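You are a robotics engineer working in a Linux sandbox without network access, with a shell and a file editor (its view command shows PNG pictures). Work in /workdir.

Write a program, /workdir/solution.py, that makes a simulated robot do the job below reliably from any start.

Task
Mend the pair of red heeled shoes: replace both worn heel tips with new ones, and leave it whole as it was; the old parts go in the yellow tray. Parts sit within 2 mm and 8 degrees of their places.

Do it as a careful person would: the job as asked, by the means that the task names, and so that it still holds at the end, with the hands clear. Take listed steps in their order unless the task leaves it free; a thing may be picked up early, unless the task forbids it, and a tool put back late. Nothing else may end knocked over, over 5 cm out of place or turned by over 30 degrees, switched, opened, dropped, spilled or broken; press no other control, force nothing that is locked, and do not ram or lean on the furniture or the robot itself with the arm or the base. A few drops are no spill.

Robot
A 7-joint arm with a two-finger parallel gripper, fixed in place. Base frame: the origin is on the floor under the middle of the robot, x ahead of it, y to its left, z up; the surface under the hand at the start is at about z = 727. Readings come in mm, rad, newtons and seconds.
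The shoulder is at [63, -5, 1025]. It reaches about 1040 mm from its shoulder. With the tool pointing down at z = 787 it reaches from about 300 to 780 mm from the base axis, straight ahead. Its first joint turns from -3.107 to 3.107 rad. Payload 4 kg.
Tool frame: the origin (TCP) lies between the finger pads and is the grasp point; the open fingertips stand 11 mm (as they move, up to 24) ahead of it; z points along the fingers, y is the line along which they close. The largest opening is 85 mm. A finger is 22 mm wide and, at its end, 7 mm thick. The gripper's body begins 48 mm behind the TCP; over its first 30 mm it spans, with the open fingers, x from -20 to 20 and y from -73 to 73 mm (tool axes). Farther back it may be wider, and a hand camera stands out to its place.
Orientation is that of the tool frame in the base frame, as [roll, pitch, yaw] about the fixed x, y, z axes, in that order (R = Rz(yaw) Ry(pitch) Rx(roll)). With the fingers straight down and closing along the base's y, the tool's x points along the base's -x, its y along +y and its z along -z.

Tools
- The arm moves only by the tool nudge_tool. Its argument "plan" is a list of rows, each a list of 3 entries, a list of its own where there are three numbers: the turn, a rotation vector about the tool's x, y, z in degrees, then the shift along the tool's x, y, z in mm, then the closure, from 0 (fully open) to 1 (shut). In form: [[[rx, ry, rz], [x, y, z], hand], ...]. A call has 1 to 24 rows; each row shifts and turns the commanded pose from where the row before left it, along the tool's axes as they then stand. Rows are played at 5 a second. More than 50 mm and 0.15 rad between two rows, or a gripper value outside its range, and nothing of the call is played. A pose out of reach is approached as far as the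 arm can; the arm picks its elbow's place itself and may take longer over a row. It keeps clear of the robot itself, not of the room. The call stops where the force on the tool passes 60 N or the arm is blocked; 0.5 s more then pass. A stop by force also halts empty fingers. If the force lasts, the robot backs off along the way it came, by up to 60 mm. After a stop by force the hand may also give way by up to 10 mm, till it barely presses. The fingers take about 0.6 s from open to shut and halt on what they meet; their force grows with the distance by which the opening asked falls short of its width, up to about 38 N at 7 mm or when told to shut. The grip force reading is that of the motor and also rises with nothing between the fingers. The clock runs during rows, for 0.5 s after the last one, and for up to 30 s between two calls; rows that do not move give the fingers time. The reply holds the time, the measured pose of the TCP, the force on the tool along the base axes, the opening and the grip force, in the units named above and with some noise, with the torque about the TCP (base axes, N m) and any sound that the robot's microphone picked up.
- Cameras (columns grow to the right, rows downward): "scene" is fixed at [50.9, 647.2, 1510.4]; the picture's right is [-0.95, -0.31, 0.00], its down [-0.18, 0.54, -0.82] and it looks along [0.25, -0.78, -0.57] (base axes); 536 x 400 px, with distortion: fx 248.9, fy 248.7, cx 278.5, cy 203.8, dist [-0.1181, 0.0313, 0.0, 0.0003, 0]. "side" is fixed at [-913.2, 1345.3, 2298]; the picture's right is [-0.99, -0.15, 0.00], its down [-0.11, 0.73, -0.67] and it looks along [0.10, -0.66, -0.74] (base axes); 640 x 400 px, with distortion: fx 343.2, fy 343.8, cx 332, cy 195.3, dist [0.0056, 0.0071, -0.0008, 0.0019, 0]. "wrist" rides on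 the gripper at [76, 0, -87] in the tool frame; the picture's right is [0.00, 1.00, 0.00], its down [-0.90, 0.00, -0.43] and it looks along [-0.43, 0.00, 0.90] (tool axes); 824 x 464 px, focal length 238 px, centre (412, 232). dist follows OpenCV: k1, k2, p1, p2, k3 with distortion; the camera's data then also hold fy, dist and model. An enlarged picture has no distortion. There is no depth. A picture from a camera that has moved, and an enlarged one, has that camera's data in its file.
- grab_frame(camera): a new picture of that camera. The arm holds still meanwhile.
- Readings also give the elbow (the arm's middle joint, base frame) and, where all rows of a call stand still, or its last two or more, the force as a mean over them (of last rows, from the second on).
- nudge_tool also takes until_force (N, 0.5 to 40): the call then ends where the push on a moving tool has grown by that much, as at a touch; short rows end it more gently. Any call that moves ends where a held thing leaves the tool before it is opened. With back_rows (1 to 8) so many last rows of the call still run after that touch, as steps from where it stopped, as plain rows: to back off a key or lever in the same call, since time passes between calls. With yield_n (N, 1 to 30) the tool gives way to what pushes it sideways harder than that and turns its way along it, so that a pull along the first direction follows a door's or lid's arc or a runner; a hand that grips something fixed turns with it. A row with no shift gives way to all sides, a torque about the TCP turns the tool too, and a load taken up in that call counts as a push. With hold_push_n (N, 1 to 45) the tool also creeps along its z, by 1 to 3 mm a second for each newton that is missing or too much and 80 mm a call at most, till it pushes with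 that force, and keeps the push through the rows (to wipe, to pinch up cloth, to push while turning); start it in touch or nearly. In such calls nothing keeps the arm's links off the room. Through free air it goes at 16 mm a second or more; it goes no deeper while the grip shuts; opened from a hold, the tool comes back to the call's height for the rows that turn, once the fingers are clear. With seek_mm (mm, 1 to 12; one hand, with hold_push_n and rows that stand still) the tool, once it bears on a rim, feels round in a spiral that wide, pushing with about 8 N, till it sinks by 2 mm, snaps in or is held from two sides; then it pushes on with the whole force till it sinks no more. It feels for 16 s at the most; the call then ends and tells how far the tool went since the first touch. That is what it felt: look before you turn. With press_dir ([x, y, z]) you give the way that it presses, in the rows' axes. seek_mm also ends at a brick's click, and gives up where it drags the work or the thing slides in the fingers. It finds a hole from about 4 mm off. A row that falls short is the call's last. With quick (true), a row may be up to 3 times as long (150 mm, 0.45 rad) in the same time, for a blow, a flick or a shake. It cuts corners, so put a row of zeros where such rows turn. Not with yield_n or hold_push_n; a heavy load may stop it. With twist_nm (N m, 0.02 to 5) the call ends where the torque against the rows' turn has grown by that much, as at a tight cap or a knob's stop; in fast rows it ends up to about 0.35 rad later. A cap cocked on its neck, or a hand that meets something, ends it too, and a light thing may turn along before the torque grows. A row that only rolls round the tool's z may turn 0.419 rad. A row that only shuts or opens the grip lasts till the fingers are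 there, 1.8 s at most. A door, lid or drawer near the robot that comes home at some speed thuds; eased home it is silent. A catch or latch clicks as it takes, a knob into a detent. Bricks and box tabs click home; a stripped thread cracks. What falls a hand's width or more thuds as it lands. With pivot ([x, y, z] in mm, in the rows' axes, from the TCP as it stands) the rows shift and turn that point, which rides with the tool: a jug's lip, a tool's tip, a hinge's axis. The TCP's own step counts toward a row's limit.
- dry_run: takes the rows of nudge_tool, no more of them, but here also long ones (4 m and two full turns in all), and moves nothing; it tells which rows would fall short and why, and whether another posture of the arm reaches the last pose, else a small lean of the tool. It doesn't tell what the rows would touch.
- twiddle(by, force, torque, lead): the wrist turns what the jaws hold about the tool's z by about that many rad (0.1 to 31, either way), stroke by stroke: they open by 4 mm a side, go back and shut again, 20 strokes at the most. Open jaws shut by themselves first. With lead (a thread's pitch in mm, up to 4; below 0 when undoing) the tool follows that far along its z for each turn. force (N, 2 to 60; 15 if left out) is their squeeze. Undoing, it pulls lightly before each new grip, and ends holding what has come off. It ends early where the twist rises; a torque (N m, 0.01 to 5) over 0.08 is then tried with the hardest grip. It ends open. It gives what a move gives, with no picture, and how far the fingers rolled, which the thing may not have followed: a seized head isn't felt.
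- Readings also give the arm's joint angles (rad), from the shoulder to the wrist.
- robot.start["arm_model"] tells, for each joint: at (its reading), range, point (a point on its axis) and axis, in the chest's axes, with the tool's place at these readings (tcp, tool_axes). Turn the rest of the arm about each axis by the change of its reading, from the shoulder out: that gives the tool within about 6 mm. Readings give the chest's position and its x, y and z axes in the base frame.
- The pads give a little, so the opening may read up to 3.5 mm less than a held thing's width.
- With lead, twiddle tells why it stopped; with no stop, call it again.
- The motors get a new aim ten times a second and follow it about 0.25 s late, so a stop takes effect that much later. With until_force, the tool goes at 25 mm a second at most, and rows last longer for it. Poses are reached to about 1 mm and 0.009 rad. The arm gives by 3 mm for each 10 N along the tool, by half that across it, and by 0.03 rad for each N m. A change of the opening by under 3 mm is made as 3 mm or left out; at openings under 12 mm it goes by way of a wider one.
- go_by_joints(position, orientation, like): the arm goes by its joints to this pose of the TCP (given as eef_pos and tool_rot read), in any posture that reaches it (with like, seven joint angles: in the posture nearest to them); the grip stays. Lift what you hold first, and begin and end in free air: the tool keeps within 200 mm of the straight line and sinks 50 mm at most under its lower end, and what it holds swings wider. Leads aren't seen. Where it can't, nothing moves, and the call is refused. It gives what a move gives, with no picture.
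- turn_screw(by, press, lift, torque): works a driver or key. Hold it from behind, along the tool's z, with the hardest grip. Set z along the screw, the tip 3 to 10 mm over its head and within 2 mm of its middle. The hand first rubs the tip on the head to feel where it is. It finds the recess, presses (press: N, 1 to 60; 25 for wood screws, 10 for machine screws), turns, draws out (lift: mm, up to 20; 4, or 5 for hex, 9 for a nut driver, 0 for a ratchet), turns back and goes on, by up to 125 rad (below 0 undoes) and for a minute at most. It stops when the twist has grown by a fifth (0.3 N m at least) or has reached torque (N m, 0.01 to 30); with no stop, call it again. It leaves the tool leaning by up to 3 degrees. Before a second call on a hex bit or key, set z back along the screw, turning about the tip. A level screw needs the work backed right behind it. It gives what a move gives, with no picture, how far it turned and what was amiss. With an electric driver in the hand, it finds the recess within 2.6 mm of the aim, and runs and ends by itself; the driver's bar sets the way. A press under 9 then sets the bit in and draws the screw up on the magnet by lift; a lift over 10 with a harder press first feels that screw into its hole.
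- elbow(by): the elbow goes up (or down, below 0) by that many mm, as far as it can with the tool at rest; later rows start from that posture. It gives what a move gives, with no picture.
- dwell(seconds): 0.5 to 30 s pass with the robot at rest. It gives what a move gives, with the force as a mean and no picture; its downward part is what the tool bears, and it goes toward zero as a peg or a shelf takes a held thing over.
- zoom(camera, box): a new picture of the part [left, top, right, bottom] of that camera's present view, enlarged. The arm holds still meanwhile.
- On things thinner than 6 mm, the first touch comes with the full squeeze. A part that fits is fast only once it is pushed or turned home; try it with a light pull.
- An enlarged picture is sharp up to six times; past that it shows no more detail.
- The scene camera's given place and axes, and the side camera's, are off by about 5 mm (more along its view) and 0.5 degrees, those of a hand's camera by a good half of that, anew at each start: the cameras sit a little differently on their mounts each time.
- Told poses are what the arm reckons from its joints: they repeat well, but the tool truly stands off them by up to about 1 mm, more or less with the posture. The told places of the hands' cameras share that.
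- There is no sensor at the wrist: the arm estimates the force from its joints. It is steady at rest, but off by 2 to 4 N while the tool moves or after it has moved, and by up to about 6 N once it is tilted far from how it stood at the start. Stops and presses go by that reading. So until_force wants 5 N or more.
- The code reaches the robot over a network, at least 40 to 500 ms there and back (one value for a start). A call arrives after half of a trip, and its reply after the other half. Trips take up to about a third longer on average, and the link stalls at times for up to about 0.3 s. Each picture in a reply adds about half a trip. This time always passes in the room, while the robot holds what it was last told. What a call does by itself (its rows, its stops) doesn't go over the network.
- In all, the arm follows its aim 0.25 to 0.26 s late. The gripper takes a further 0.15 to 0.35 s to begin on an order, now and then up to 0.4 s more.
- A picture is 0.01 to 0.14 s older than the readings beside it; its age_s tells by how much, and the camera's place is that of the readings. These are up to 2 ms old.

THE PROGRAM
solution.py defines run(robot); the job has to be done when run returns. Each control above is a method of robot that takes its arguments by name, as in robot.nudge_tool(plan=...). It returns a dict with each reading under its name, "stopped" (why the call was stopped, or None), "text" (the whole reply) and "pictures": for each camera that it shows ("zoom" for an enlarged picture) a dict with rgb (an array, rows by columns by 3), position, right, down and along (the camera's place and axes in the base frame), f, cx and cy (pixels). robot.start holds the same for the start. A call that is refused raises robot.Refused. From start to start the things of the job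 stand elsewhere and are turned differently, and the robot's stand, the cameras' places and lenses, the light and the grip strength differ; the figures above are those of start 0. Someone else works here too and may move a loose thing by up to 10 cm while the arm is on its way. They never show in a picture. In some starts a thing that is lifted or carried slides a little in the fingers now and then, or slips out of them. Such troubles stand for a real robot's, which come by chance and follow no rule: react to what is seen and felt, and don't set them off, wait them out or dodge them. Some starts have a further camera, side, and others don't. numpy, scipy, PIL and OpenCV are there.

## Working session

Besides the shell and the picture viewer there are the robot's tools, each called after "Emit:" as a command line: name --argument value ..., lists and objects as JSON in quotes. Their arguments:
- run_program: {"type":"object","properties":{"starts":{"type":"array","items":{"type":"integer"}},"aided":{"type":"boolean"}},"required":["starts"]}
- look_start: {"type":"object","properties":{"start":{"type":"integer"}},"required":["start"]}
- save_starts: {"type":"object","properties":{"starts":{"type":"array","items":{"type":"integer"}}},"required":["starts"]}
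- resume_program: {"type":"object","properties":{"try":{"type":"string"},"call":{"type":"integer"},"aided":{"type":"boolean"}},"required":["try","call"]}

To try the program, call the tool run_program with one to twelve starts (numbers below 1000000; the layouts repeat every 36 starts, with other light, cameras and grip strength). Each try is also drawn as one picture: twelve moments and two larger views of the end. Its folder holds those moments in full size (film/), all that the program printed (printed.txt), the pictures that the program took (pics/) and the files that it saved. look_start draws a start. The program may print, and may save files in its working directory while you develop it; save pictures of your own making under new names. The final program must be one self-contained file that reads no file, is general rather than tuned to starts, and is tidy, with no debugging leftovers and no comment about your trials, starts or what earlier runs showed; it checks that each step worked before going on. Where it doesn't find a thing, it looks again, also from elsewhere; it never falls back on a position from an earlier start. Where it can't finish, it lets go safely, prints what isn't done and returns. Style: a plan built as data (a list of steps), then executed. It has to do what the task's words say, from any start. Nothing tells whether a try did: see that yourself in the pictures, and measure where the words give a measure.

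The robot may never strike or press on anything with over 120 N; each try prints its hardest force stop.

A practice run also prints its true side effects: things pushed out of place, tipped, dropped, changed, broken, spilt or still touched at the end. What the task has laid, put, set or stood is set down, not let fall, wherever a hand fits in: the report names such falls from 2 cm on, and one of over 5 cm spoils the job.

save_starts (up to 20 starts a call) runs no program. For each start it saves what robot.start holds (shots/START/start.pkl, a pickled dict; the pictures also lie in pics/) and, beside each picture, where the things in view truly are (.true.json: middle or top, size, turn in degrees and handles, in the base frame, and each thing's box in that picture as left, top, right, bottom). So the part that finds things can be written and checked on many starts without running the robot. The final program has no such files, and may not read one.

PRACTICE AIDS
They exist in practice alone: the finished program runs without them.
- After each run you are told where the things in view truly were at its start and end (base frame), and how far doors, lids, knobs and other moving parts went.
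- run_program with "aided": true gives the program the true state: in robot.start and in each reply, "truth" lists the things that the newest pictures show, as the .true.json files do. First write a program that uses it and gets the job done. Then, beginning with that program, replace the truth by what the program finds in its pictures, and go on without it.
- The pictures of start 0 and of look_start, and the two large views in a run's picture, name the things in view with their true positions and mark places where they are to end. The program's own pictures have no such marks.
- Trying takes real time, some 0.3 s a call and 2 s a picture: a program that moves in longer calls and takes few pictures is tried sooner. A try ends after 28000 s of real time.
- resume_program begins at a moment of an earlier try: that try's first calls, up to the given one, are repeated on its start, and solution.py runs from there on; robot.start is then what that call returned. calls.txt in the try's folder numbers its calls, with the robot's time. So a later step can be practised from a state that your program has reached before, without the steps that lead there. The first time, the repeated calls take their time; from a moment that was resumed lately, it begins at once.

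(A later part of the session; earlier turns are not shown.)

```bash
cd /workdir && ls && wc -l src/*.py && cat src/a_head.py src/d_space.py
```

```text
build.sh
dev
lg
pics
runs
shots
sm
solution.py
src
src_040
start0
v
  118 src/a_head.py
  338 src/b_vision.py
  172 src/c_find.py
  183 src/d_space.py
  269 src/e_robot.py
  195 src/f_plan.py
  499 src/g_job.py
 1774 total
"""Replace the worn heel tips of a pair of shoes.

Lengths are in mm, angles in rad. A pose is a 4 x 4 matrix. The tip's own frame
lies in the middle of its tread, x toward the straight edge, z away from the pins.
The bench frame lies on the bench top midway between the heels, x toward the toes.
"""
import contextlib
import functools
import itertools
from dataclasses import dataclass

import cv2
import numpy as np
from scipy import ndimage, sparse
from scipy.spatial.transform import Rotation

X, Y, Z = np.eye(3)

# Heel tip: a D-shaped plate with two pins below it and five ribs on its tread.
RADIUS = 17.0
THICK = 9.0
BEVEL = 0.7
PIN_X, PIN_RADIUS, PIN_END = (-7.0, 8.0), 2.05, 20.3
RIB_X, RIB_WIDTH, RIB_HALF = (-7.25, -2.25, 2.75, 7.75, 12.75), 1.95, 12.1
HOLE_RADIUS = 2.75
SQUASH = 0.045  # share by which the rubber gives in a full grip

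# Shoe stand.
BENCH_HEIGHT = 730.0  # rough; the true height is measured
HEEL_GAP = 104.0
TREAD_HEIGHT = 149.8

LEFT, RIGHT = 1, -1
WORN, NEW, BARE = "worn", "new", "bare"


class Mishap(Exception):
    """Something went amiss that another attempt may put right."""


class Trouble(Exception):
    """A step cannot be done."""


@dataclass(eq=False)
class Tip:
    """A tip that lies about, and how well the picture bore it out."""
    kind: str
    frame: np.ndarray
    quality: float = 0.0


@dataclass
class Tray:
    """The tray as seen: the share of its outline that showed, and a yellowness that parts it from the bench."""
    frame: np.ndarray
    share: float
    level: float


@dataclass
class Hold:
    """A tip in the fingers; grasp is the tool's pose in the tip's frame."""
    kind: str
    grasp: np.ndarray
    width: float


# ---------------------------------------------------------------- geometry

def unit(v):
    return v / np.maximum(np.linalg.norm(v, axis=-1, keepdims=True), 1e-9)


def wrap(angle):
    return (angle + np.pi) % (2 * np.pi) - np.pi


def rot(vector):
    return Rotation.from_rotvec(vector).as_matrix()


def rotvec(matrix):
    return Rotation.from_matrix(matrix).as_rotvec()


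def pose(place=(0, 0, 0), axes=np.eye(3)):
    result = np.eye(4)
    result[:3, :3], result[:3, 3] = axes, place
    return result


def inverse(frame):
    return pose(-frame[:3, :3].T @ frame[:3, 3], frame[:3, :3].T)


def apply(frame, points):
    return np.asarray(points, float) @ frame[:3, :3].T + frame[:3, 3]


def shifted(frame, by):
    return pose(frame[:3, 3] + by, frame[:3, :3])


def heading(frame):
    return np.arctan2(frame[1, 0], frame[0, 0])


def apart(a, b):
    """Distance and angle between two poses."""
    return np.linalg.norm(a[:3, 3] - b[:3, 3]), np.linalg.norm(rotvec(a[:3, :3].T @ b[:3, :3]))


def finger_reach(width):
    """How far the fingertips stand ahead of the TCP at this opening."""
    return np.sqrt(57.5 ** 2 - (width / 2 - 5.7) ** 2) - 33.0


# ---------------------------------------------------------------- room to move
# Boxes are (x0, x1, y0, y1, z0, z1); drums are (radius, z0, z1).

BENCH_TOP = (-118, 210, -450, 1200, -40, 0)
SHOE = [(-31, 45, -33, 33, 0, 100), (-24, 22, -25, 25, 0, 114), (-17, 17, -17, 17, 0, TREAD_HEIGHT - THICK),
        (45, 70, -35, 35, 0, 126), (70, 100, -40, 40, 0, 148), (100, 205, -45, 45, 0, 154)]
FIXTURES = {
    "bench": [BENCH_TOP],
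    "walls": [(241, 600, -900, 1200, -40, 900), (-400, 600, -900, -450, -40, 900)],
    "window frame": [(212, 241, 280, 1200, -40, 900), (212, 241, -900, -280, -40, 900)],
    "stand": [(-43, 196, -106, 106, 0, 8), (130, 147, -103, 103, 0, 156)],
    "shoes": [np.add(box, np.array([0, 0, 1, 1, 0, 0]) * side * HEEL_GAP / 2) for box in SHOE for side in (1, -1)],
    "block": [(-43, 87, 147, 194, 0, 14.5)],
    "stud rack": [(-73, -39, 295, 622, 0, 14.5), (-66, -46, 305, 612, 0, 30)],
    "boot": [(46, 155, 321, 592, 0, 8), (62, 136, 322, 590, 0, 145), (44, 150, 345, 565, 0, 145)],
    "poster": [(10, 212, 620, 1200, 0, 420)],
}
TALL = [box for boxes in FIXTURES.values() for box in boxes if box[5] > 50]
DARK = FIXTURES["stand"] + FIXTURES["boot"] + FIXTURES["stud rack"]
TRAY_HALF, TRAY_RIM, TRAY_FLOOR = (65, 55), 28.0, 4.0
TRAY = [(-65, 65, -55, 55, 0, TRAY_FLOOR), (-65, -60, -55, 55, 0, TRAY_RIM), (60, 65, -55, 55, 0, TRAY_RIM),
        (-65, 65, -55, -50, 0, TRAY_RIM), (-65, 65, 50, 55, 0, TRAY_RIM)]
TIP = [(-RADIUS, RADIUS, -RADIUS, RADIUS, -THICK, 0), (-10, 10, -2, 2, -PIN_END, 0)]
HAND_BOXES = [(-28, 28, -38, 38, -85, -62), (30, 100, -22, 22, -125, -80), (40, 85, -48, 48, -175, -130),
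              (-66, -30, -20, 20, -128, -82)]
HAND_DRUMS = [(39, -150, -85), (47, -360, -150)]
TRAVEL_HEIGHT = 215.0
INLAND = np.array([(60, 215), (60, -320)])  # points of the bench from which a tip that falls does not reach an edge

TIP_PLATE = np.vstack([d_outline(RADIUS)[0] + h * Z for h in np.linspace(-THICK, 0, 7)]
                      + [[(RADIUS, y, h)] for y in (-RADIUS, RADIUS) for h in np.linspace(-THICK, 0, 7)])
TIP_HULL = np.vstack([TIP_PLATE] + [circle((x, 0, -PIN_END + 0.3), 1.5, 6, 0)[:, :3] for x in PIN_X])


def box_skin(box, spacing):
    ticks = [np.linspace(a, b, int(np.ceil((b - a) / spacing)) + 1) for a, b in np.reshape(box, (3, 2))]
    points = np.stack(np.meshgrid(*ticks), -1).reshape(-1, 3)
    return points[(np.isclose(points, box[0::2]) | np.isclose(points, box[1::2])).any(1)]


@functools.cache
def hand_skin(width):
    """Groups of points on the hand, in the tool's frame, each with the margin that it must keep."""
    face, end = width / 2, finger_reach(width)
    knuckle = min(68, 54 + 0.5 * width)
    pad = box_skin((-11, 11, face, face + 7, end - 24, end), 4)
    links = np.vstack([box_skin(box, 10) for box in (
        (-8, 8, face + 7, face + 13, end - 40, end - 11), (-14, 14, face, face + 18, end - 48, end - 36),
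        (-19.5, 19.5, face - 4, face + 32, end - 62, end - 44), (-19.5, 19.5, 20, knuckle, -88, -58),
        (-19.5, 19.5, face, (face + 32 + knuckle) / 2, -58, end - 62))])
    body = np.vstack([box_skin(box, 16) for box in HAND_BOXES]
                     + [circle(z * Z, radius, 16, 0)[:, :3] for radius, low, high in HAND_DRUMS
                        for z in np.linspace(low, high, 8)])
    mirror = np.array([1, -1, 1])
    return [(np.vstack([pad, pad * mirror]), 0.8), (np.vstack([links, links * mirror]), 2.5), (body, 4.0)]


class Room:
    """What stands about, as groups of boxes that each have a frame."""

    def __init__(self, bench, others=()):
        self.bench = bench
        groups = [(bench, sum(FIXTURES.values(), []))] + list(others)
        self.groups = [(inverse(frame), np.array(boxes, float)[:, 0::2], np.array(boxes, float)[:, 1::2])
                       for frame, boxes in groups]

    def distance(self, points, most):
        """The least distance from these points to anything, up to most."""
        for into, low, high in self.groups:
            local = apply(into, points)
            near = ((local.max(0) > low - most) & (local.min(0) < high + most)).all(1)
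            if near.any():
                gaps = np.maximum(np.maximum(low[near, None] - local, local - high[near, None]), 0)
                most = min(most, np.sqrt((gaps ** 2).sum(2).min()))
        return most

    def clearance(self, tools, width, enough=6.0):
        """The room that the hand has to spare at these poses, up to enough; below 0 it has too little."""
        for points, margin in hand_skin(round(width)):
            for tool in tools:
                enough = min(enough, self.distance(apply(tool, points), enough + margin + 0.1) - margin)
                if enough < -0.7:
                    return enough
        return enough


def in_sight(eye, points, frame, boxes):
    """Which points none of these boxes hides from the eye."""
    start, ends = apply(inverse(frame), eye), apply(inverse(frame), points)
    clear = np.ones(ends.shape[:-1], bool)
    ray = np.where(np.abs(ends - start) < 1e-6, 1e-6, ends - start)
    for box in boxes:
        near, far = (box[0::2] - start) / ray, (box[1::2] - start) / ray
        clear &= np.maximum(np.minimum(near, far).max(-1), 0) > np.minimum(np.maximum(near, far).min(-1), 1)
    return clear


# ---------------------------------------------------------------- grasps
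# A grasp is the tool's pose in the tip's frame, with the width between the pads and a cost.

MOST_LEAN = np.radians(58)

# Axes in which a tip may be let go, each with a cost: best are those that leave the tread up.
POSTURES = ([(rot(side * tilt * X), cost) for side in (-1, 1)
             for tilt, cost in ((0.61, 0.5), (1.05, 2.5), (1.3, 5.0), (1.53, 9.0), (1.68, 13.0))]
            + [(rot(tilt * Y), cost) for tilt, cost in ((0, 0.0), (0.98, 4.0), (1.53, 10.0), (1.68, 14.0), (np.pi, 24.0))])


def lean_of(tool):
    """The angle between the fingers and straight down."""
    return np.arccos(max(min(-tool[2, 2], 1.0), -1.0))


def square_grasps():
    """Grasps flat on two opposite walls of the plate that leave its underside free."""
    for quarter, pitch in itertools.product(range(4), np.radians(np.arange(-35, 36, 5))):
        axes = hand_axes(quarter * np.pi / 2) @ rot(pitch * Y)
        depth = min(7.5, 10.5 - 11 * abs(np.sin(pitch)))
        pad_end = np.array([0 if quarter % 2 else 3, 0, -depth])
        yield pose(pad_end - finger_reach(2 * RADIUS) * axes[:, 2], axes), 2 * RADIUS, (pitch / 0.3) ** 2


def rough_grasps(up, step):
    """Grasps in any direction, step degrees apart, that hold the plate by friction, for a tip with this side up."""
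    offsets = np.array(list(itertools.product(np.arange(-9, 10, 3), np.arange(-2, 18, 1.0))))
    lanes = [np.abs(offsets[:, 0] - x) < 4 for x in (-6, 0, 6)] if step < 15 else [True]
    for spin, roll, pitch in np.radians(list(itertools.product(np.arange(0, 360, step), np.arange(-30, 31, step),
                                                               np.arange(-180, 180, step)))):
        axes = hand_axes(spin) @ rot(roll * X) @ rot(pitch * Y)
        down = -up @ axes
        if down[2] < np.cos(MOST_LEAN):
            continue
        local = (TIP_PLATE + THICK / 2 * Z) @ axes
        low, high = local[:, 1].min(), local[:, 1].max()
        touches = [local[np.abs(local[:, 1] - side) < 0.25][:, ::2] for side in (low, high)]
        skew = np.linalg.norm(touches[0][:, None] - touches[1], axis=2).min() / (high - low)
        if skew > 0.5:
            continue
        hold = np.min([np.minimum(11 - np.abs(t[:, 0] - offsets[:, :1]), offsets[:, 1:] - t[:, 1]).max(1)
                       for t in touches], 0)
        sink = offsets @ down[::2] + 11 * abs(down[0]) + (high - low + 22) / 2 * abs(down[1])
        slanted = 0.5 * (abs(np.sin(2 * spin)) + abs(roll) / 0.4)
        for least, lane in itertools.product((2.5, 3.5, 4.5, 6.0), lanes):
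            firm = (hold >= least) & lane
            if firm.any():
                x, z = offsets[np.argmin(np.where(firm, sink + 0.05 * np.abs(offsets[:, 0]), np.inf))]
                place = axes @ (x, (low + high) / 2, z - finger_reach(high - low)) - THICK / 2 * Z
                yield pose(place, axes), high - low, 6 * skew + 20 * max(skew - 0.3, 0) + slanted + 30 / least ** 2


def overhang(grasp, width):
    """How far the pads stand out below the plate."""
    corners = [(x, y * width / 2, finger_reach(width)) for x in (-11, 11) for y in (-1, 1)]
    return -THICK - apply(grasp, corners)[:, 2].min()


def stood_on(place, axes):
    """The pose in which a tip with these axes stands on this point."""
    hull = TIP_HULL @ axes.T
    return pose(place - np.append((hull.min(0) + hull.max(0))[:2] / 2, hull[:, 2].min()), axes)


def drop_height(axes, grasp, width):
    """How far above a flat top a tip with these axes has to be let go for the open fingers to stay clear of it."""
    corners = [(x, y * (width / 2 + 11), finger_reach(width)) for x in (-11, 11) for y in (-1, 1)]
    return max(2 - apply(stood_on(0 * Z, axes) @ grasp, corners)[:, 2].min(), 1.5)


def ways_to_lay(grasp, width):
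    """The postures in which a tip can be laid down from this grasp, each with its cost."""
    for axes, cost in POSTURES:
        if lean_of(axes @ grasp[:3, :3]) < MOST_LEAN and drop_height(axes, grasp, width) < 7:
            yield axes, cost + 0.6 * (drop_height(axes, grasp, width) - 1.5)


@functools.cache
def all_grasps(up, step):
    """Grasps for a tip with this side up, each with a further cost for the best way to lay it down."""
    return [(grasp, width, cost, min((extra + (lean_of(axes @ grasp[:3, :3]) / 0.8) ** 2
                                      for axes, extra in ways_to_lay(grasp, width)), default=25))
            for grasp, width, cost in itertools.chain(rough_grasps(unit(np.array(up)), step), square_grasps())]
```

```bash
cd /workdir && cat src/e_robot.py src/f_plan.py
```

```text
# ---------------------------------------------------------------- the robot

DOWN = np.diag([1.0, -1.0, -1.0])
MOST_BEND = 1.92  # of the wrist


def hand_axes(yaw, lean=(0, 0, 0)):
    """Tool axes: fingers down, camera toward yaw, then leaned by a level rotation vector."""
    return rot(np.array(lean, float)) @ rot(yaw * Z) @ DOWN


def yaw_and_lean(tool):
    axis = np.cross(-Z, tool[:3, 2])
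    lean = unit(axis) * np.arctan2(np.linalg.norm(axis), -tool[2, 2])
    return heading(rot(-lean) @ tool[:3, :3]), lean


def wrist_axes(roll, bend, twist):
    """Tool axes against the forearm at these angles of the last three joints."""
    return rot(-roll * Z) @ rot(bend * Y) @ rot((np.pi - twist) * Z)


def blend(a, b, share):
    return pose(a[:3, 3] + share * (b[:3, 3] - a[:3, 3]), a[:3, :3] @ rot(share * rotvec(a[:3, :3].T @ b[:3, :3])))


def straight(stops, step):
    """Poses in straight lines from the first stop on through the others, at most step mm apart."""
    poses = []
    for start, stop in zip(stops, stops[1:]):
        gap, turn = apart(start, stop)
        count = int(np.ceil(max(gap / step, turn / 0.1) - 1e-6))
        poses += [blend(start, stop, (k + 1) / count) for k in range(count)]
    return poses


def arc(start, goal, turn):
    """Poses on to the goal, with this turn about the vertical on the way."""
    (yaw, lean), (_, goal_lean) = yaw_and_lean(start), yaw_and_lean(goal)
    way = goal[:3, 3] - start[:3, 3]
    count = int(max(np.linalg.norm(way) / 35, (abs(turn) + np.linalg.norm(goal_lean - lean)) / 0.13)) + 1
    return [pose(start[:3, 3] + t * way, hand_axes(yaw + t * turn, lean + t * (goal_lean - lean)))
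            for t in np.arange(1, count + 1) / count]


class Arm:
    """Moves the tool to poses in the base frame and keeps the latest readings."""

    def __init__(self, robot):
        self.robot = robot
        self.closure = 0.0
        self.sounds = []
        self.note(robot.start)
        self.aim = self.tool
        points = np.array(robot.start["arm_model"]["point"]) + robot.start["chest position"]
        self.shoulder = np.append(points[0, :2], points[1, 2])
        self.upper, self.fore, self.hand = np.linalg.norm(np.diff([*points[1::2], self.tool[:3, 3]], axis=0), axis=1)

    def note(self, reply):
        self.tool = pose(reply["eef_pos"], Rotation.from_euler("xyz", reply["tool_rot"]).as_matrix())
        self.force = np.array(reply["contact_force"], float)
        self.width = reply["grip_width"]
        self.joints = reply["joint angles"]
        self.elbow_height = reply["elbow"][2]
        self.stopped = reply["stopped"]
        self.sounds += [line for line in reply["text"].splitlines() if line.startswith("heard")]

    def to_wrist(self, tool):
        return tool[:3, 3] - self.hand * tool[:3, 2] - self.shoulder

    def spare_reach(self, tool):
        return self.upper + self.fore - 15 - np.linalg.norm(self.to_wrist(tool))

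    def posture(self, tool):
        """The joint angles at this pose with the elbow up and the wrist bent down."""
        wrist = self.to_wrist(tool)
        bearing = np.arctan2(wrist[1], wrist[0])
        elbow = np.arccos(np.clip((wrist @ wrist - self.upper ** 2 - self.fore ** 2) / (2 * self.upper * self.fore), -1, 1))
        shoulder = np.arccos(unit(wrist)[2]) - np.arctan2(np.sin(elbow), self.upper / self.fore + np.cos(elbow))
        hand = rot(-(shoulder + elbow) * Y) @ rot(-bearing * Z) @ tool[:3, :3]
        return np.array([bearing, shoulder, 0, elbow, -np.arctan2(hand[1, 2], hand[0, 2]),
                         np.arccos(np.clip(hand[2, 2], -1, 1)), np.arctan2(hand[2, 1], hand[2, 0])])

    def elbow_sag(self):
        return float(self.shoulder[2] + self.upper * np.cos(self.posture(self.tool)[1]) - self.elbow_height)

    def faces_away(self):
        """Whether the first joint has swung round, so that the arm works over backward."""
        return abs(wrap(self.joints[0] - self.posture(self.tool)[0])) > 2.0

    def within_reach(self, tool):
        """The pose, with the hand leaned back toward the shoulder as far as reach and wrist require."""
        axis = unit(np.cross(self.to_wrist(tool), Z))
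        for angle in np.arange(0, 0.8, 0.03):
            leaned = pose(tool[:3, 3], rot(angle * axis) @ tool[:3, :3])
            if self.spare_reach(leaned) > 10 and self.posture(leaned)[5] < MOST_BEND:
                break
        return leaned

    def nearest(self, tool):
        """A pose near this one that is well within reach."""
        inward = -unit(self.to_wrist(tool) * (1, 1, 0))
        while self.spare_reach(tool) < -70 and inward @ self.to_wrist(tool) < 0:
            tool = shifted(tool, 10 * inward)
        while np.linalg.norm(self.to_wrist(tool)[:2]) < 250:
            tool = shifted(tool, -10 * inward)
        return self.within_reach(tool)

    def play(self, poses, touching=False, **options):
        """Run through the poses; returns whether nothing stopped the arm."""
        for first in range(0, len(poses), 24):
            goals = poses[first:first + 24]
            steps = [inverse(start) @ goal for start, goal in zip([self.aim] + goals, goals)]
            rows = [[np.degrees(rotvec(step[:3, :3])).round(4).tolist(), step[:3, 3].round(4).tolist(), self.closure]
                    for step in steps]
            self.note(self.robot.nudge_tool(plan=rows, **options))
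            self.aim = goals[-1]
            gap, turn = apart(self.aim, self.tool)
            if self.stopped:
                self.aim = self.tool
                return False
            if not touching:
                self.aim = self.tool if gap > 2.5 or turn > 0.02 else blend(self.aim, self.tool, 0.4)
        return True

    def through(self, stops, step=20.0, **options):
        return self.play(straight([self.aim, *stops], step), **options)

    def line(self, goal, step=20.0, **options):
        return self.through([goal], step, **options)

    def feel(self, goal, force):
        """Go slowly till the tool touches something; a single stop may be noise, so it goes on once more."""
        return any(self.line(goal, 5, until_force=force) or apart(self.tool, goal)[0] < 2.5 for _ in range(2))

    def turn_to(self, goal):
        """The turn about the vertical that leads to this pose, the way round that the last joint allows."""
        turn = wrap(yaw_and_lean(goal)[0] - yaw_and_lean(self.aim)[0])
        now, then = self.posture(self.aim), self.posture(goal)
        ends_at = self.joints[6] + turn - wrap(then[0] - now[0])
        ends_at += wrap(then[6] - ends_at)
        return turn if abs(ends_at) < 3.2 else turn + then[6] - ends_at

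    def swing(self, goal):
        """Go to a pose in free air; returns whether the tool got there."""
        for _ in range(3):
            if not self.play(arc(self.aim, goal, self.turn_to(goal))):
                return False
            gap, turn = apart(self.tool, goal)
            if gap < 3 and turn < 0.025:
                return True
        return False

    def is_wound(self, most_roll=1.7):
        """Whether the wrist is straight or bends upward, as after a far lean outward."""
        return self.joints[5] <= 0.25 or abs(self.joints[4]) >= most_roll

    def unwind(self):
        """Turn the tool about the TCP till the wrist bends downward again."""
        for most_roll in [1.7] + [1.3] * 7:
            if not self.is_wound(most_roll):
                return
            roll, bend, twist = self.joints[4:]
            step = 0.5 * np.sign(roll)
            rolled = (roll - step, min(bend, 0.7), np.clip(twist + step, -2.6, 2.6))
            goal = wrist_axes(*rolled) if bend > 0.35 else wrist_axes(roll, bend + 0.2, twist)
            tool = self.aim @ pose(axes=wrist_axes(roll, bend, twist).T @ goal)
            if lean_of(tool) > MOST_LEAN + 0.1 or not self.line(tool):
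                return

    def regain_posture(self, tool):
        """Go by the joints to this pose in free air, with the elbow up."""
        self.note(self.robot.go_by_joints(position=tool[:3, 3].tolist(), like=self.posture(tool).tolist(),
                                          orientation=Rotation.from_matrix(tool[:3, :3]).as_euler("xyz").tolist()))
        self.aim = self.tool

    def lead(self):
        """How far the commanded pose stands above the tool."""
        return self.aim[2, 3] - self.tool[2, 3]

    def ease_off(self):
        self.line(shifted(self.aim, -self.lead() * Z), 4, touching=True)

    def tug(self):
        """Pull up with some 45 N at most, briskly, as rubber creeps out of a grip; returns whether the tool came away."""
        for lead in (16, 27, 27, 27, 27):
            if not self.line(shifted(self.aim, (lead - self.lead()) * Z), 5, touching=True):
                break
            if self.lead() < 3:
                return True
        self.ease_off()
        return False

    def move_elbow(self, by):
        self.note(self.robot.elbow(by=by))
        self.aim = self.tool

    def press(self, least, most):
        """Push down in small steps with the least force, and on till something is heard or it has reached most."""
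        self.sounds.clear()
        while self.force[2] < (least if self.sounds else most) and self.lead() > -36:
            if not self.line(shifted(self.aim, -np.clip(0.3 * (most - self.force[2]), 1.5, 4) * Z), 1.5, touching=True):
                break
        self.ease_off()

    def seek(self, direction, force, span):
        """Creep on till the held thing bears, feel round for its hole, and push it in with this force."""
        self.sounds.clear()
        self.play([self.aim] * 3, hold_push_n=force, seek_mm=span, press_dir=(direction @ self.aim[:3, :3]).tolist())

    def set_opening(self, width):
        """Have the fingers go to this opening along with the next move."""
        self.closure = float(np.clip(1 - width / 85.3, 0, 1))

    def open_to(self, width):
        self.set_opening(width)
        if abs(self.width - width) > 1.5:
            self.play([self.aim] * 3, touching=True)

    def grip(self):
        self.open_to(0)


class Eye:
    """The hand camera, with its mount measured against the finger pads."""

    def __init__(self, robot, arm):
        self.robot, self.arm = robot, arm
        self.wide = View(robot.start["pictures"]["wrist"])
        self.in_tool = inverse(arm.tool) @ self.wide.frame
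        self.mount = np.eye(4)

    def whole(self):
        return View(self.robot.grab_frame(camera="wrist")["pictures"]["wrist"], self.mount)

    def tool_of(self, view):
        """The tool's pose when this picture was taken."""
        return view.frame @ inverse(self.in_tool @ self.mount)

    def close_up(self, points, margin):
        """An enlarged picture that shows these points with a margin (mm) round them."""
        points = np.atleast_2d(points)
        self.wide.frame = self.arm.tool @ self.in_tool @ self.mount
        self.wide.eye = self.wide.frame[:3, 3]
        pixels, size = self.wide.project(points), self.wide.size
        border = 1.15 * margin * self.wide.scale(points.mean(0))
        low, high = pixels.min(0) - border, pixels.max(0) + border
        half = size / 2 * np.clip(((high - low) / size).max(), 1 / 6, 0.95)
        middle = np.clip((low + high) / 2, half, size - half)
        box = [int(round(v)) for v in np.hstack([middle - half, middle + half])]
        return View(self.robot.zoom(camera="wrist", box=box)["pictures"]["zoom"], self.mount)

    def calibrate(self):
        """Measure the mount, with empty fingers; returns whether the pads were found."""
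        tool, width = self.arm.tool, self.arm.width

        def model(_):
            return pad_edges(width)

        view = self.close_up(apply(tool, model(None)[:, :3]), 10)
        tool = self.tool_of(view)
        _, seen = scan(view, model, tool, lattice(view.frame[:3, :3].T, (7, 7, 14), 1.0))
        seen = fit([view], model, seen, (5, 5, 5, 0.002, 0.002, 0.002), (1.5, 1.2, 1, 0.7, 0.5, 0.5))
        if agreement(view, model, seen) < 0.6:
            return False
        self.mount = self.mount @ inverse(view.frame) @ tool @ inverse(seen) @ view.frame
        return True


# ---------------------------------------------------------------- planning

@dataclass(eq=False)
class Choice:
    """A pose for the tool to grip or let go in, with the tip's width there and the opening of the fingers round it."""
    cost: float
    tool: np.ndarray = None
    width: float = None
    opening: float = None

    def __lt__(self, other):
        return self.cost < other.cost


NO_CHOICE = Choice(np.inf)


class Planner:
    """Chooses grasps and places that the arm reaches and the hand has room for."""

    def __init__(self, arm, room, failed=()):
        self.arm, self.room, self.failed = arm, room, failed

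    def overhead(self, tool, share=1.0):
        """The pose over this one at the travel height, or at a share of the way there."""
        return self.arm.within_reach(shifted(tool, share * max(self.room.bench[2, 3] + TRAVEL_HEIGHT - tool[2, 3], 0) * Z))

    def way_up(self, tool):
        """Poses from this one up to the travel height, first sliding out along the pads."""
        out = unit(Z - tool[2, 1] * tool[:3, 1])
        poses = [shifted(tool, step * out) for step in (0, 12, 24, 36)]
        return poses + [self.overhead(poses[-1], share) for share in (0.25, 0.5, 0.75, 1)]

    def has_room(self, poses, hold, spare=1.5):
        """Whether the hand and the tip that it holds can pass through these poses."""
        hull = np.vstack([apply(tool @ inverse(hold.grasp), TIP_HULL[::3]) for tool in poses])
        return (self.room.distance(hull, 4) >= 4 and all(self.strain(tool) < np.inf for tool in poses)
                and self.room.clearance(poses, hold.width, spare) >= spare)

    def low_way(self, goal, hold):
        """Stops by which the held tip gets to this pose close over the bench, or None if there is no room for that."""
        here = self.arm.tool
        corners = pose(goal[:3, 3], here[:3, :3]), pose(here[:3, 3], goal[:3, :3])
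        for lift, corner in itertools.product((0, 25, 50), corners if abs(self.arm.turn_to(goal)) < 2 else ()):
            stops = [shifted(stop, lift * Z) for stop in (here, corner, goal)] + [goal]
            if self.has_room(straight([here] + stops, 12), hold):
                return stops
        return None

    def way_inland(self, hold):
        """Stops by which the tip just gripped gets well away from the bench's edges, as low as there is room for."""
        bench, way = self.room.bench, self.way_up(self.arm.tool)
        here = apply(inverse(bench), way[0][:3, 3])[:2]
        shifts = sorted(INLAND - here, key=np.linalg.norm)
        for level, (dx, dy), bend, lift in itertools.product(range(1, len(way)), shifts, (0, 0.6, 1), (0, 24)):
            corner = shifted(way[level], bend * dy * bench[:3, 1])
            goal = self.arm.within_reach(shifted(way[level], bench[:3, :3] @ (dx, dy, lift)))
            stops = [corner, shifted(corner, lift * Z), goal]
            if self.has_room(straight([way[level]] + stops, 12), hold):
                return way[1:level + 1] + stops
        return way[1:4]

    def low_turn(self, goal, hold):
        """Poses that roll the hand to the goal's heading on the spot, as low as there is room for, if there is any."""
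        here = self.arm.tool
        for lift in np.arange(0, self.overhead(here)[2, 3] - here[2, 3], 20):
            end = self.arm.within_reach(pose(here[:3, 3] + lift * Z, hand_axes(yaw_and_lean(goal)[0])))
            turn = self.arm.turn_to(end)
            rolling = [end @ pose(axes=rot(angle * Z)) for angle in np.linspace(turn, 0, int(abs(turn) / 0.3) + 2)]
            rising = straight([here, rolling[0]], 30)
            if self.has_room(rolling, hold, 6) and self.has_room(rising, hold):
                return rising + rolling[1:]
        return []

    def strain(self, tool):
        """How awkward a pose is for the arm; infinite where it is out of reach."""
        tool = shifted(tool, 30 * Z)
        spare = self.arm.spare_reach(tool)
        elbow, roll, bend, twist = self.arm.posture(tool)[3:]
        if spare < 0 or elbow > 2.4 or bend > MOST_BEND or np.linalg.norm(self.arm.to_wrist(tool)[:2]) < 230:
            return np.inf
        straightness = np.clip(1 - np.sin(bend) * np.cos(roll) / 0.3, 0, 1)
        return (lean_of(tool) / 0.7) ** 2 + 3 * max(abs(twist) - 2.3, 0) + max(30 - spare, 0) / 30 + 4 * straightness

    def lookout(self, tip):
        """The point of the bench from above which the camera sees this tip best."""
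        bench, outline = self.room.bench, apply(tip, TIP_PLATE[::5])
        x, y, _ = apply(inverse(bench), tip[:3, 3])

        def cost(spot):
            hidden = 1 - in_sight(apply(bench, (*spot, TRAVEL_HEIGHT + 87)), outline, bench, TALL).mean()
            return 400 * hidden + np.hypot(spot[0] - x - 20, spot[1] - y)

        return min(((min(x + dx, 150), y + dy) for dx in range(-70, 81, 30) for dy in range(-120, 121, 30)), key=cost)

    def best(self, options, later=lambda tool, note: 0.0):
        """Of (cost, tool, width, note), the cheapest with room for the hand; later adds a cost that is slow to work out."""
        choice = NO_CHOICE
        for cost, tool, width, note in sorted(options, key=lambda option: option[0] + (lean_of(option[1]) / 0.7) ** 2):
            if cost + (lean_of(tool) / 0.7) ** 2 >= choice.cost:
                break
            cost += self.strain(tool) + 4 * sum(np.less(apart(tool, other), (25, 0.35)).all() for other in self.failed)
            if cost >= choice.cost or self.room.clearance([tool], width, 0) < -0.7:
                continue
            for play, extra in ((12, 0.0), (7, 0.8), (4, 3.0)):
                if cost + extra < choice.cost and self.room.clearance([tool], width + play, 0) >= 0:
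                    spare = self.room.clearance([shifted(tool, 4 * Z)] + self.way_up(tool)[1:], width + play)
                    total = cost + extra + 3 * (1 - spare / 6) ** 2
                    if spare >= 0 and total < choice.cost:
                        choice = min(choice, Choice(total + later(tool, note), tool, width, width + play))
        return choice

    def can_seat(self, seat, grasp, width):
        tool = seat @ grasp
        return (np.abs(grasp[:2, 1]).max() > 0.98 and overhang(grasp, width) < 4 and lean_of(grasp) < 0.72
                and self.strain(tool) < np.inf and self.room.clearance([shifted(tool, 6 * Z)], width + 12) >= 0)

    def grasp_to_pull(self, seat):
        """A grasp on the tip on a heel; far off, the hand leans so that the shoulder has less of the arm to bear."""
        def burden(tool):
            span = np.linalg.norm(self.arm.to_wrist(tool)[:2]) + np.linalg.norm((tool[:3, 3] - self.arm.shoulder)[:2])
            return max(span - 1050, 0) / 15

        return self.best([(cost + burden(seat @ grasp), seat @ grasp, width, None) for grasp, width, cost in square_grasps()])

    def pose_to_press(self, seat):
        """A pose in which the shut fingers stand on the tread."""
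        place = seat[:3, 3] + finger_reach(0) * Z
        return self.best([(0.0, pose(place, hand_axes(heading(seat) + quarter * np.pi / 2)), 0, None) for quarter in range(4)])

    def grasp_to_seat(self, tip, seat):
        """A grasp with which the tip can go straight onto the heel."""
        return self.best([(cost + self.strain(seat @ grasp), tip @ grasp, width, (grasp, width))
                          for grasp, width, cost in square_grasps()
                          if lean_of(tip @ grasp) < MOST_LEAN and abs((tip @ grasp)[2, 1]) < 0.3],
                         lambda tool, hold: 0.0 if self.can_seat(seat, *hold) else np.inf)

    def grasp_to_move(self, tip, righting, step):
        """Any grasp that lifts the tip; with righting, one that gets it nearer to lying tread up."""
        return self.best([(cost + righting * (8 + laying), tip @ grasp, width, None)
                          for grasp, width, cost, laying in all_grasps(tuple(np.round(tip[2, :3] * 20)), step)
                          if lean_of(tip @ grasp) < MOST_LEAN])

    def grasp_for(self, tip, seat, thorough=True):
        """The next grasp for a tip that is bound for this seat, or for the tray if there is none."""
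        choice = NO_CHOICE if seat is None else self.grasp_to_seat(tip, seat)
        if choice.cost > 10:
            choice = min(choice, self.grasp_to_move(tip, seat is not None, 15))
        if thorough and choice.cost > (6 if seat is None else 14):
            choice = min(choice, self.grasp_to_move(tip, seat is not None, 7.5))
        return choice

    def open_spots(self, near, tray):
        """The roomiest points of the bench, each with a cost."""
        spots = []
        for x, y in itertools.product(range(-60, 151, 30), range(-360, 301, 30)):
            spot = apply(self.room.bench, (x, y, 0))
            ring = circle(spot + 7 * Z, 42, 24, 0)[:, :3]
            if self.room.distance(np.vstack([ring, (ring + spot + 7 * Z) / 2]), 3) >= 3 and not is_over(tray, spot):
                headroom = self.room.distance((spot + 110 * Z)[None], 100)
                exposure = max(150 - (x - BENCH_TOP[0]), 0) / 40
                spots.append(((100 - headroom) / 15 + exposure + np.linalg.norm((spot - near)[:2]) / 150, spot))
        return sorted(spots, key=lambda entry: entry[0])[:25]

    def place_on_bench(self, hold, tray, seat):
        """Where to lay the held tip so that it can be taken up well again, as the tool's pose there."""
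        postures = list(ways_to_lay(hold.grasp, hold.width)) + [(DOWN @ hold.grasp[:3, :3].T, 40.0)]
        options = []
        for (spot_cost, spot), (axes, cost) in itertools.product(self.open_spots(self.arm.tool[:3, 3], tray), postures):
            place = spot + drop_height(axes, hold.grasp, hold.width) * Z
            for yaw in np.arange(12) * np.pi / 6:
                tool = stood_on(place, rot(yaw * Z) @ axes) @ hold.grasp
                options.append((spot_cost + cost + 0.2 * apart(tool, self.arm.tool)[1], tool, hold.width, cost))

        def sequel(tool, expected):
            retaking = self.grasp_for(tool @ inverse(hold.grasp), seat, False).cost
            return np.clip(retaking - expected - 2, 0, 7) + (0 if self.low_way(self.way_up(tool)[3], hold) else 1.5)

        return self.best(options, sequel)

    def place_in_tray(self, tray, hold, taken):
        """A spot on the tray's floor, apart from the tips already there, as the tool's pose."""
        grasp, width, options = hold.grasp, hold.width, []
        for x, y, quarter, lean in itertools.product((-30, 0, 30), (-14, 0, 14), range(4), (0, 0.15, 0.3, 0.45, 0.6)):
            spot = apply(tray, (x, y, TRAY_FLOOR + 1))
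            crowding = sum(max(55 - np.linalg.norm((spot - other[:3, 3])[:2]), 0) for other in taken) / 10
            axes = hand_axes(heading(tray) + quarter * np.pi / 2, lean * unit(np.cross(spot - self.arm.shoulder, Z)))
            tip = stood_on(spot, axes @ grasp[:3, :3].T)
            tool = tip @ grasp
            tool = shifted(tool, max(spot[2] + 3 - apply(tool, hand_skin(round(width) + 12)[0][0])[:, 2].min(), 0) * Z)
            cost = crowding + abs(y) / 20 + (x == 0) + 0.7 * apart(tool, self.arm.tool)[1] + 4 * (1 - abs(tip[2, 2]))
            options.append((cost, tool, width, None))
        return self.best(options)
```

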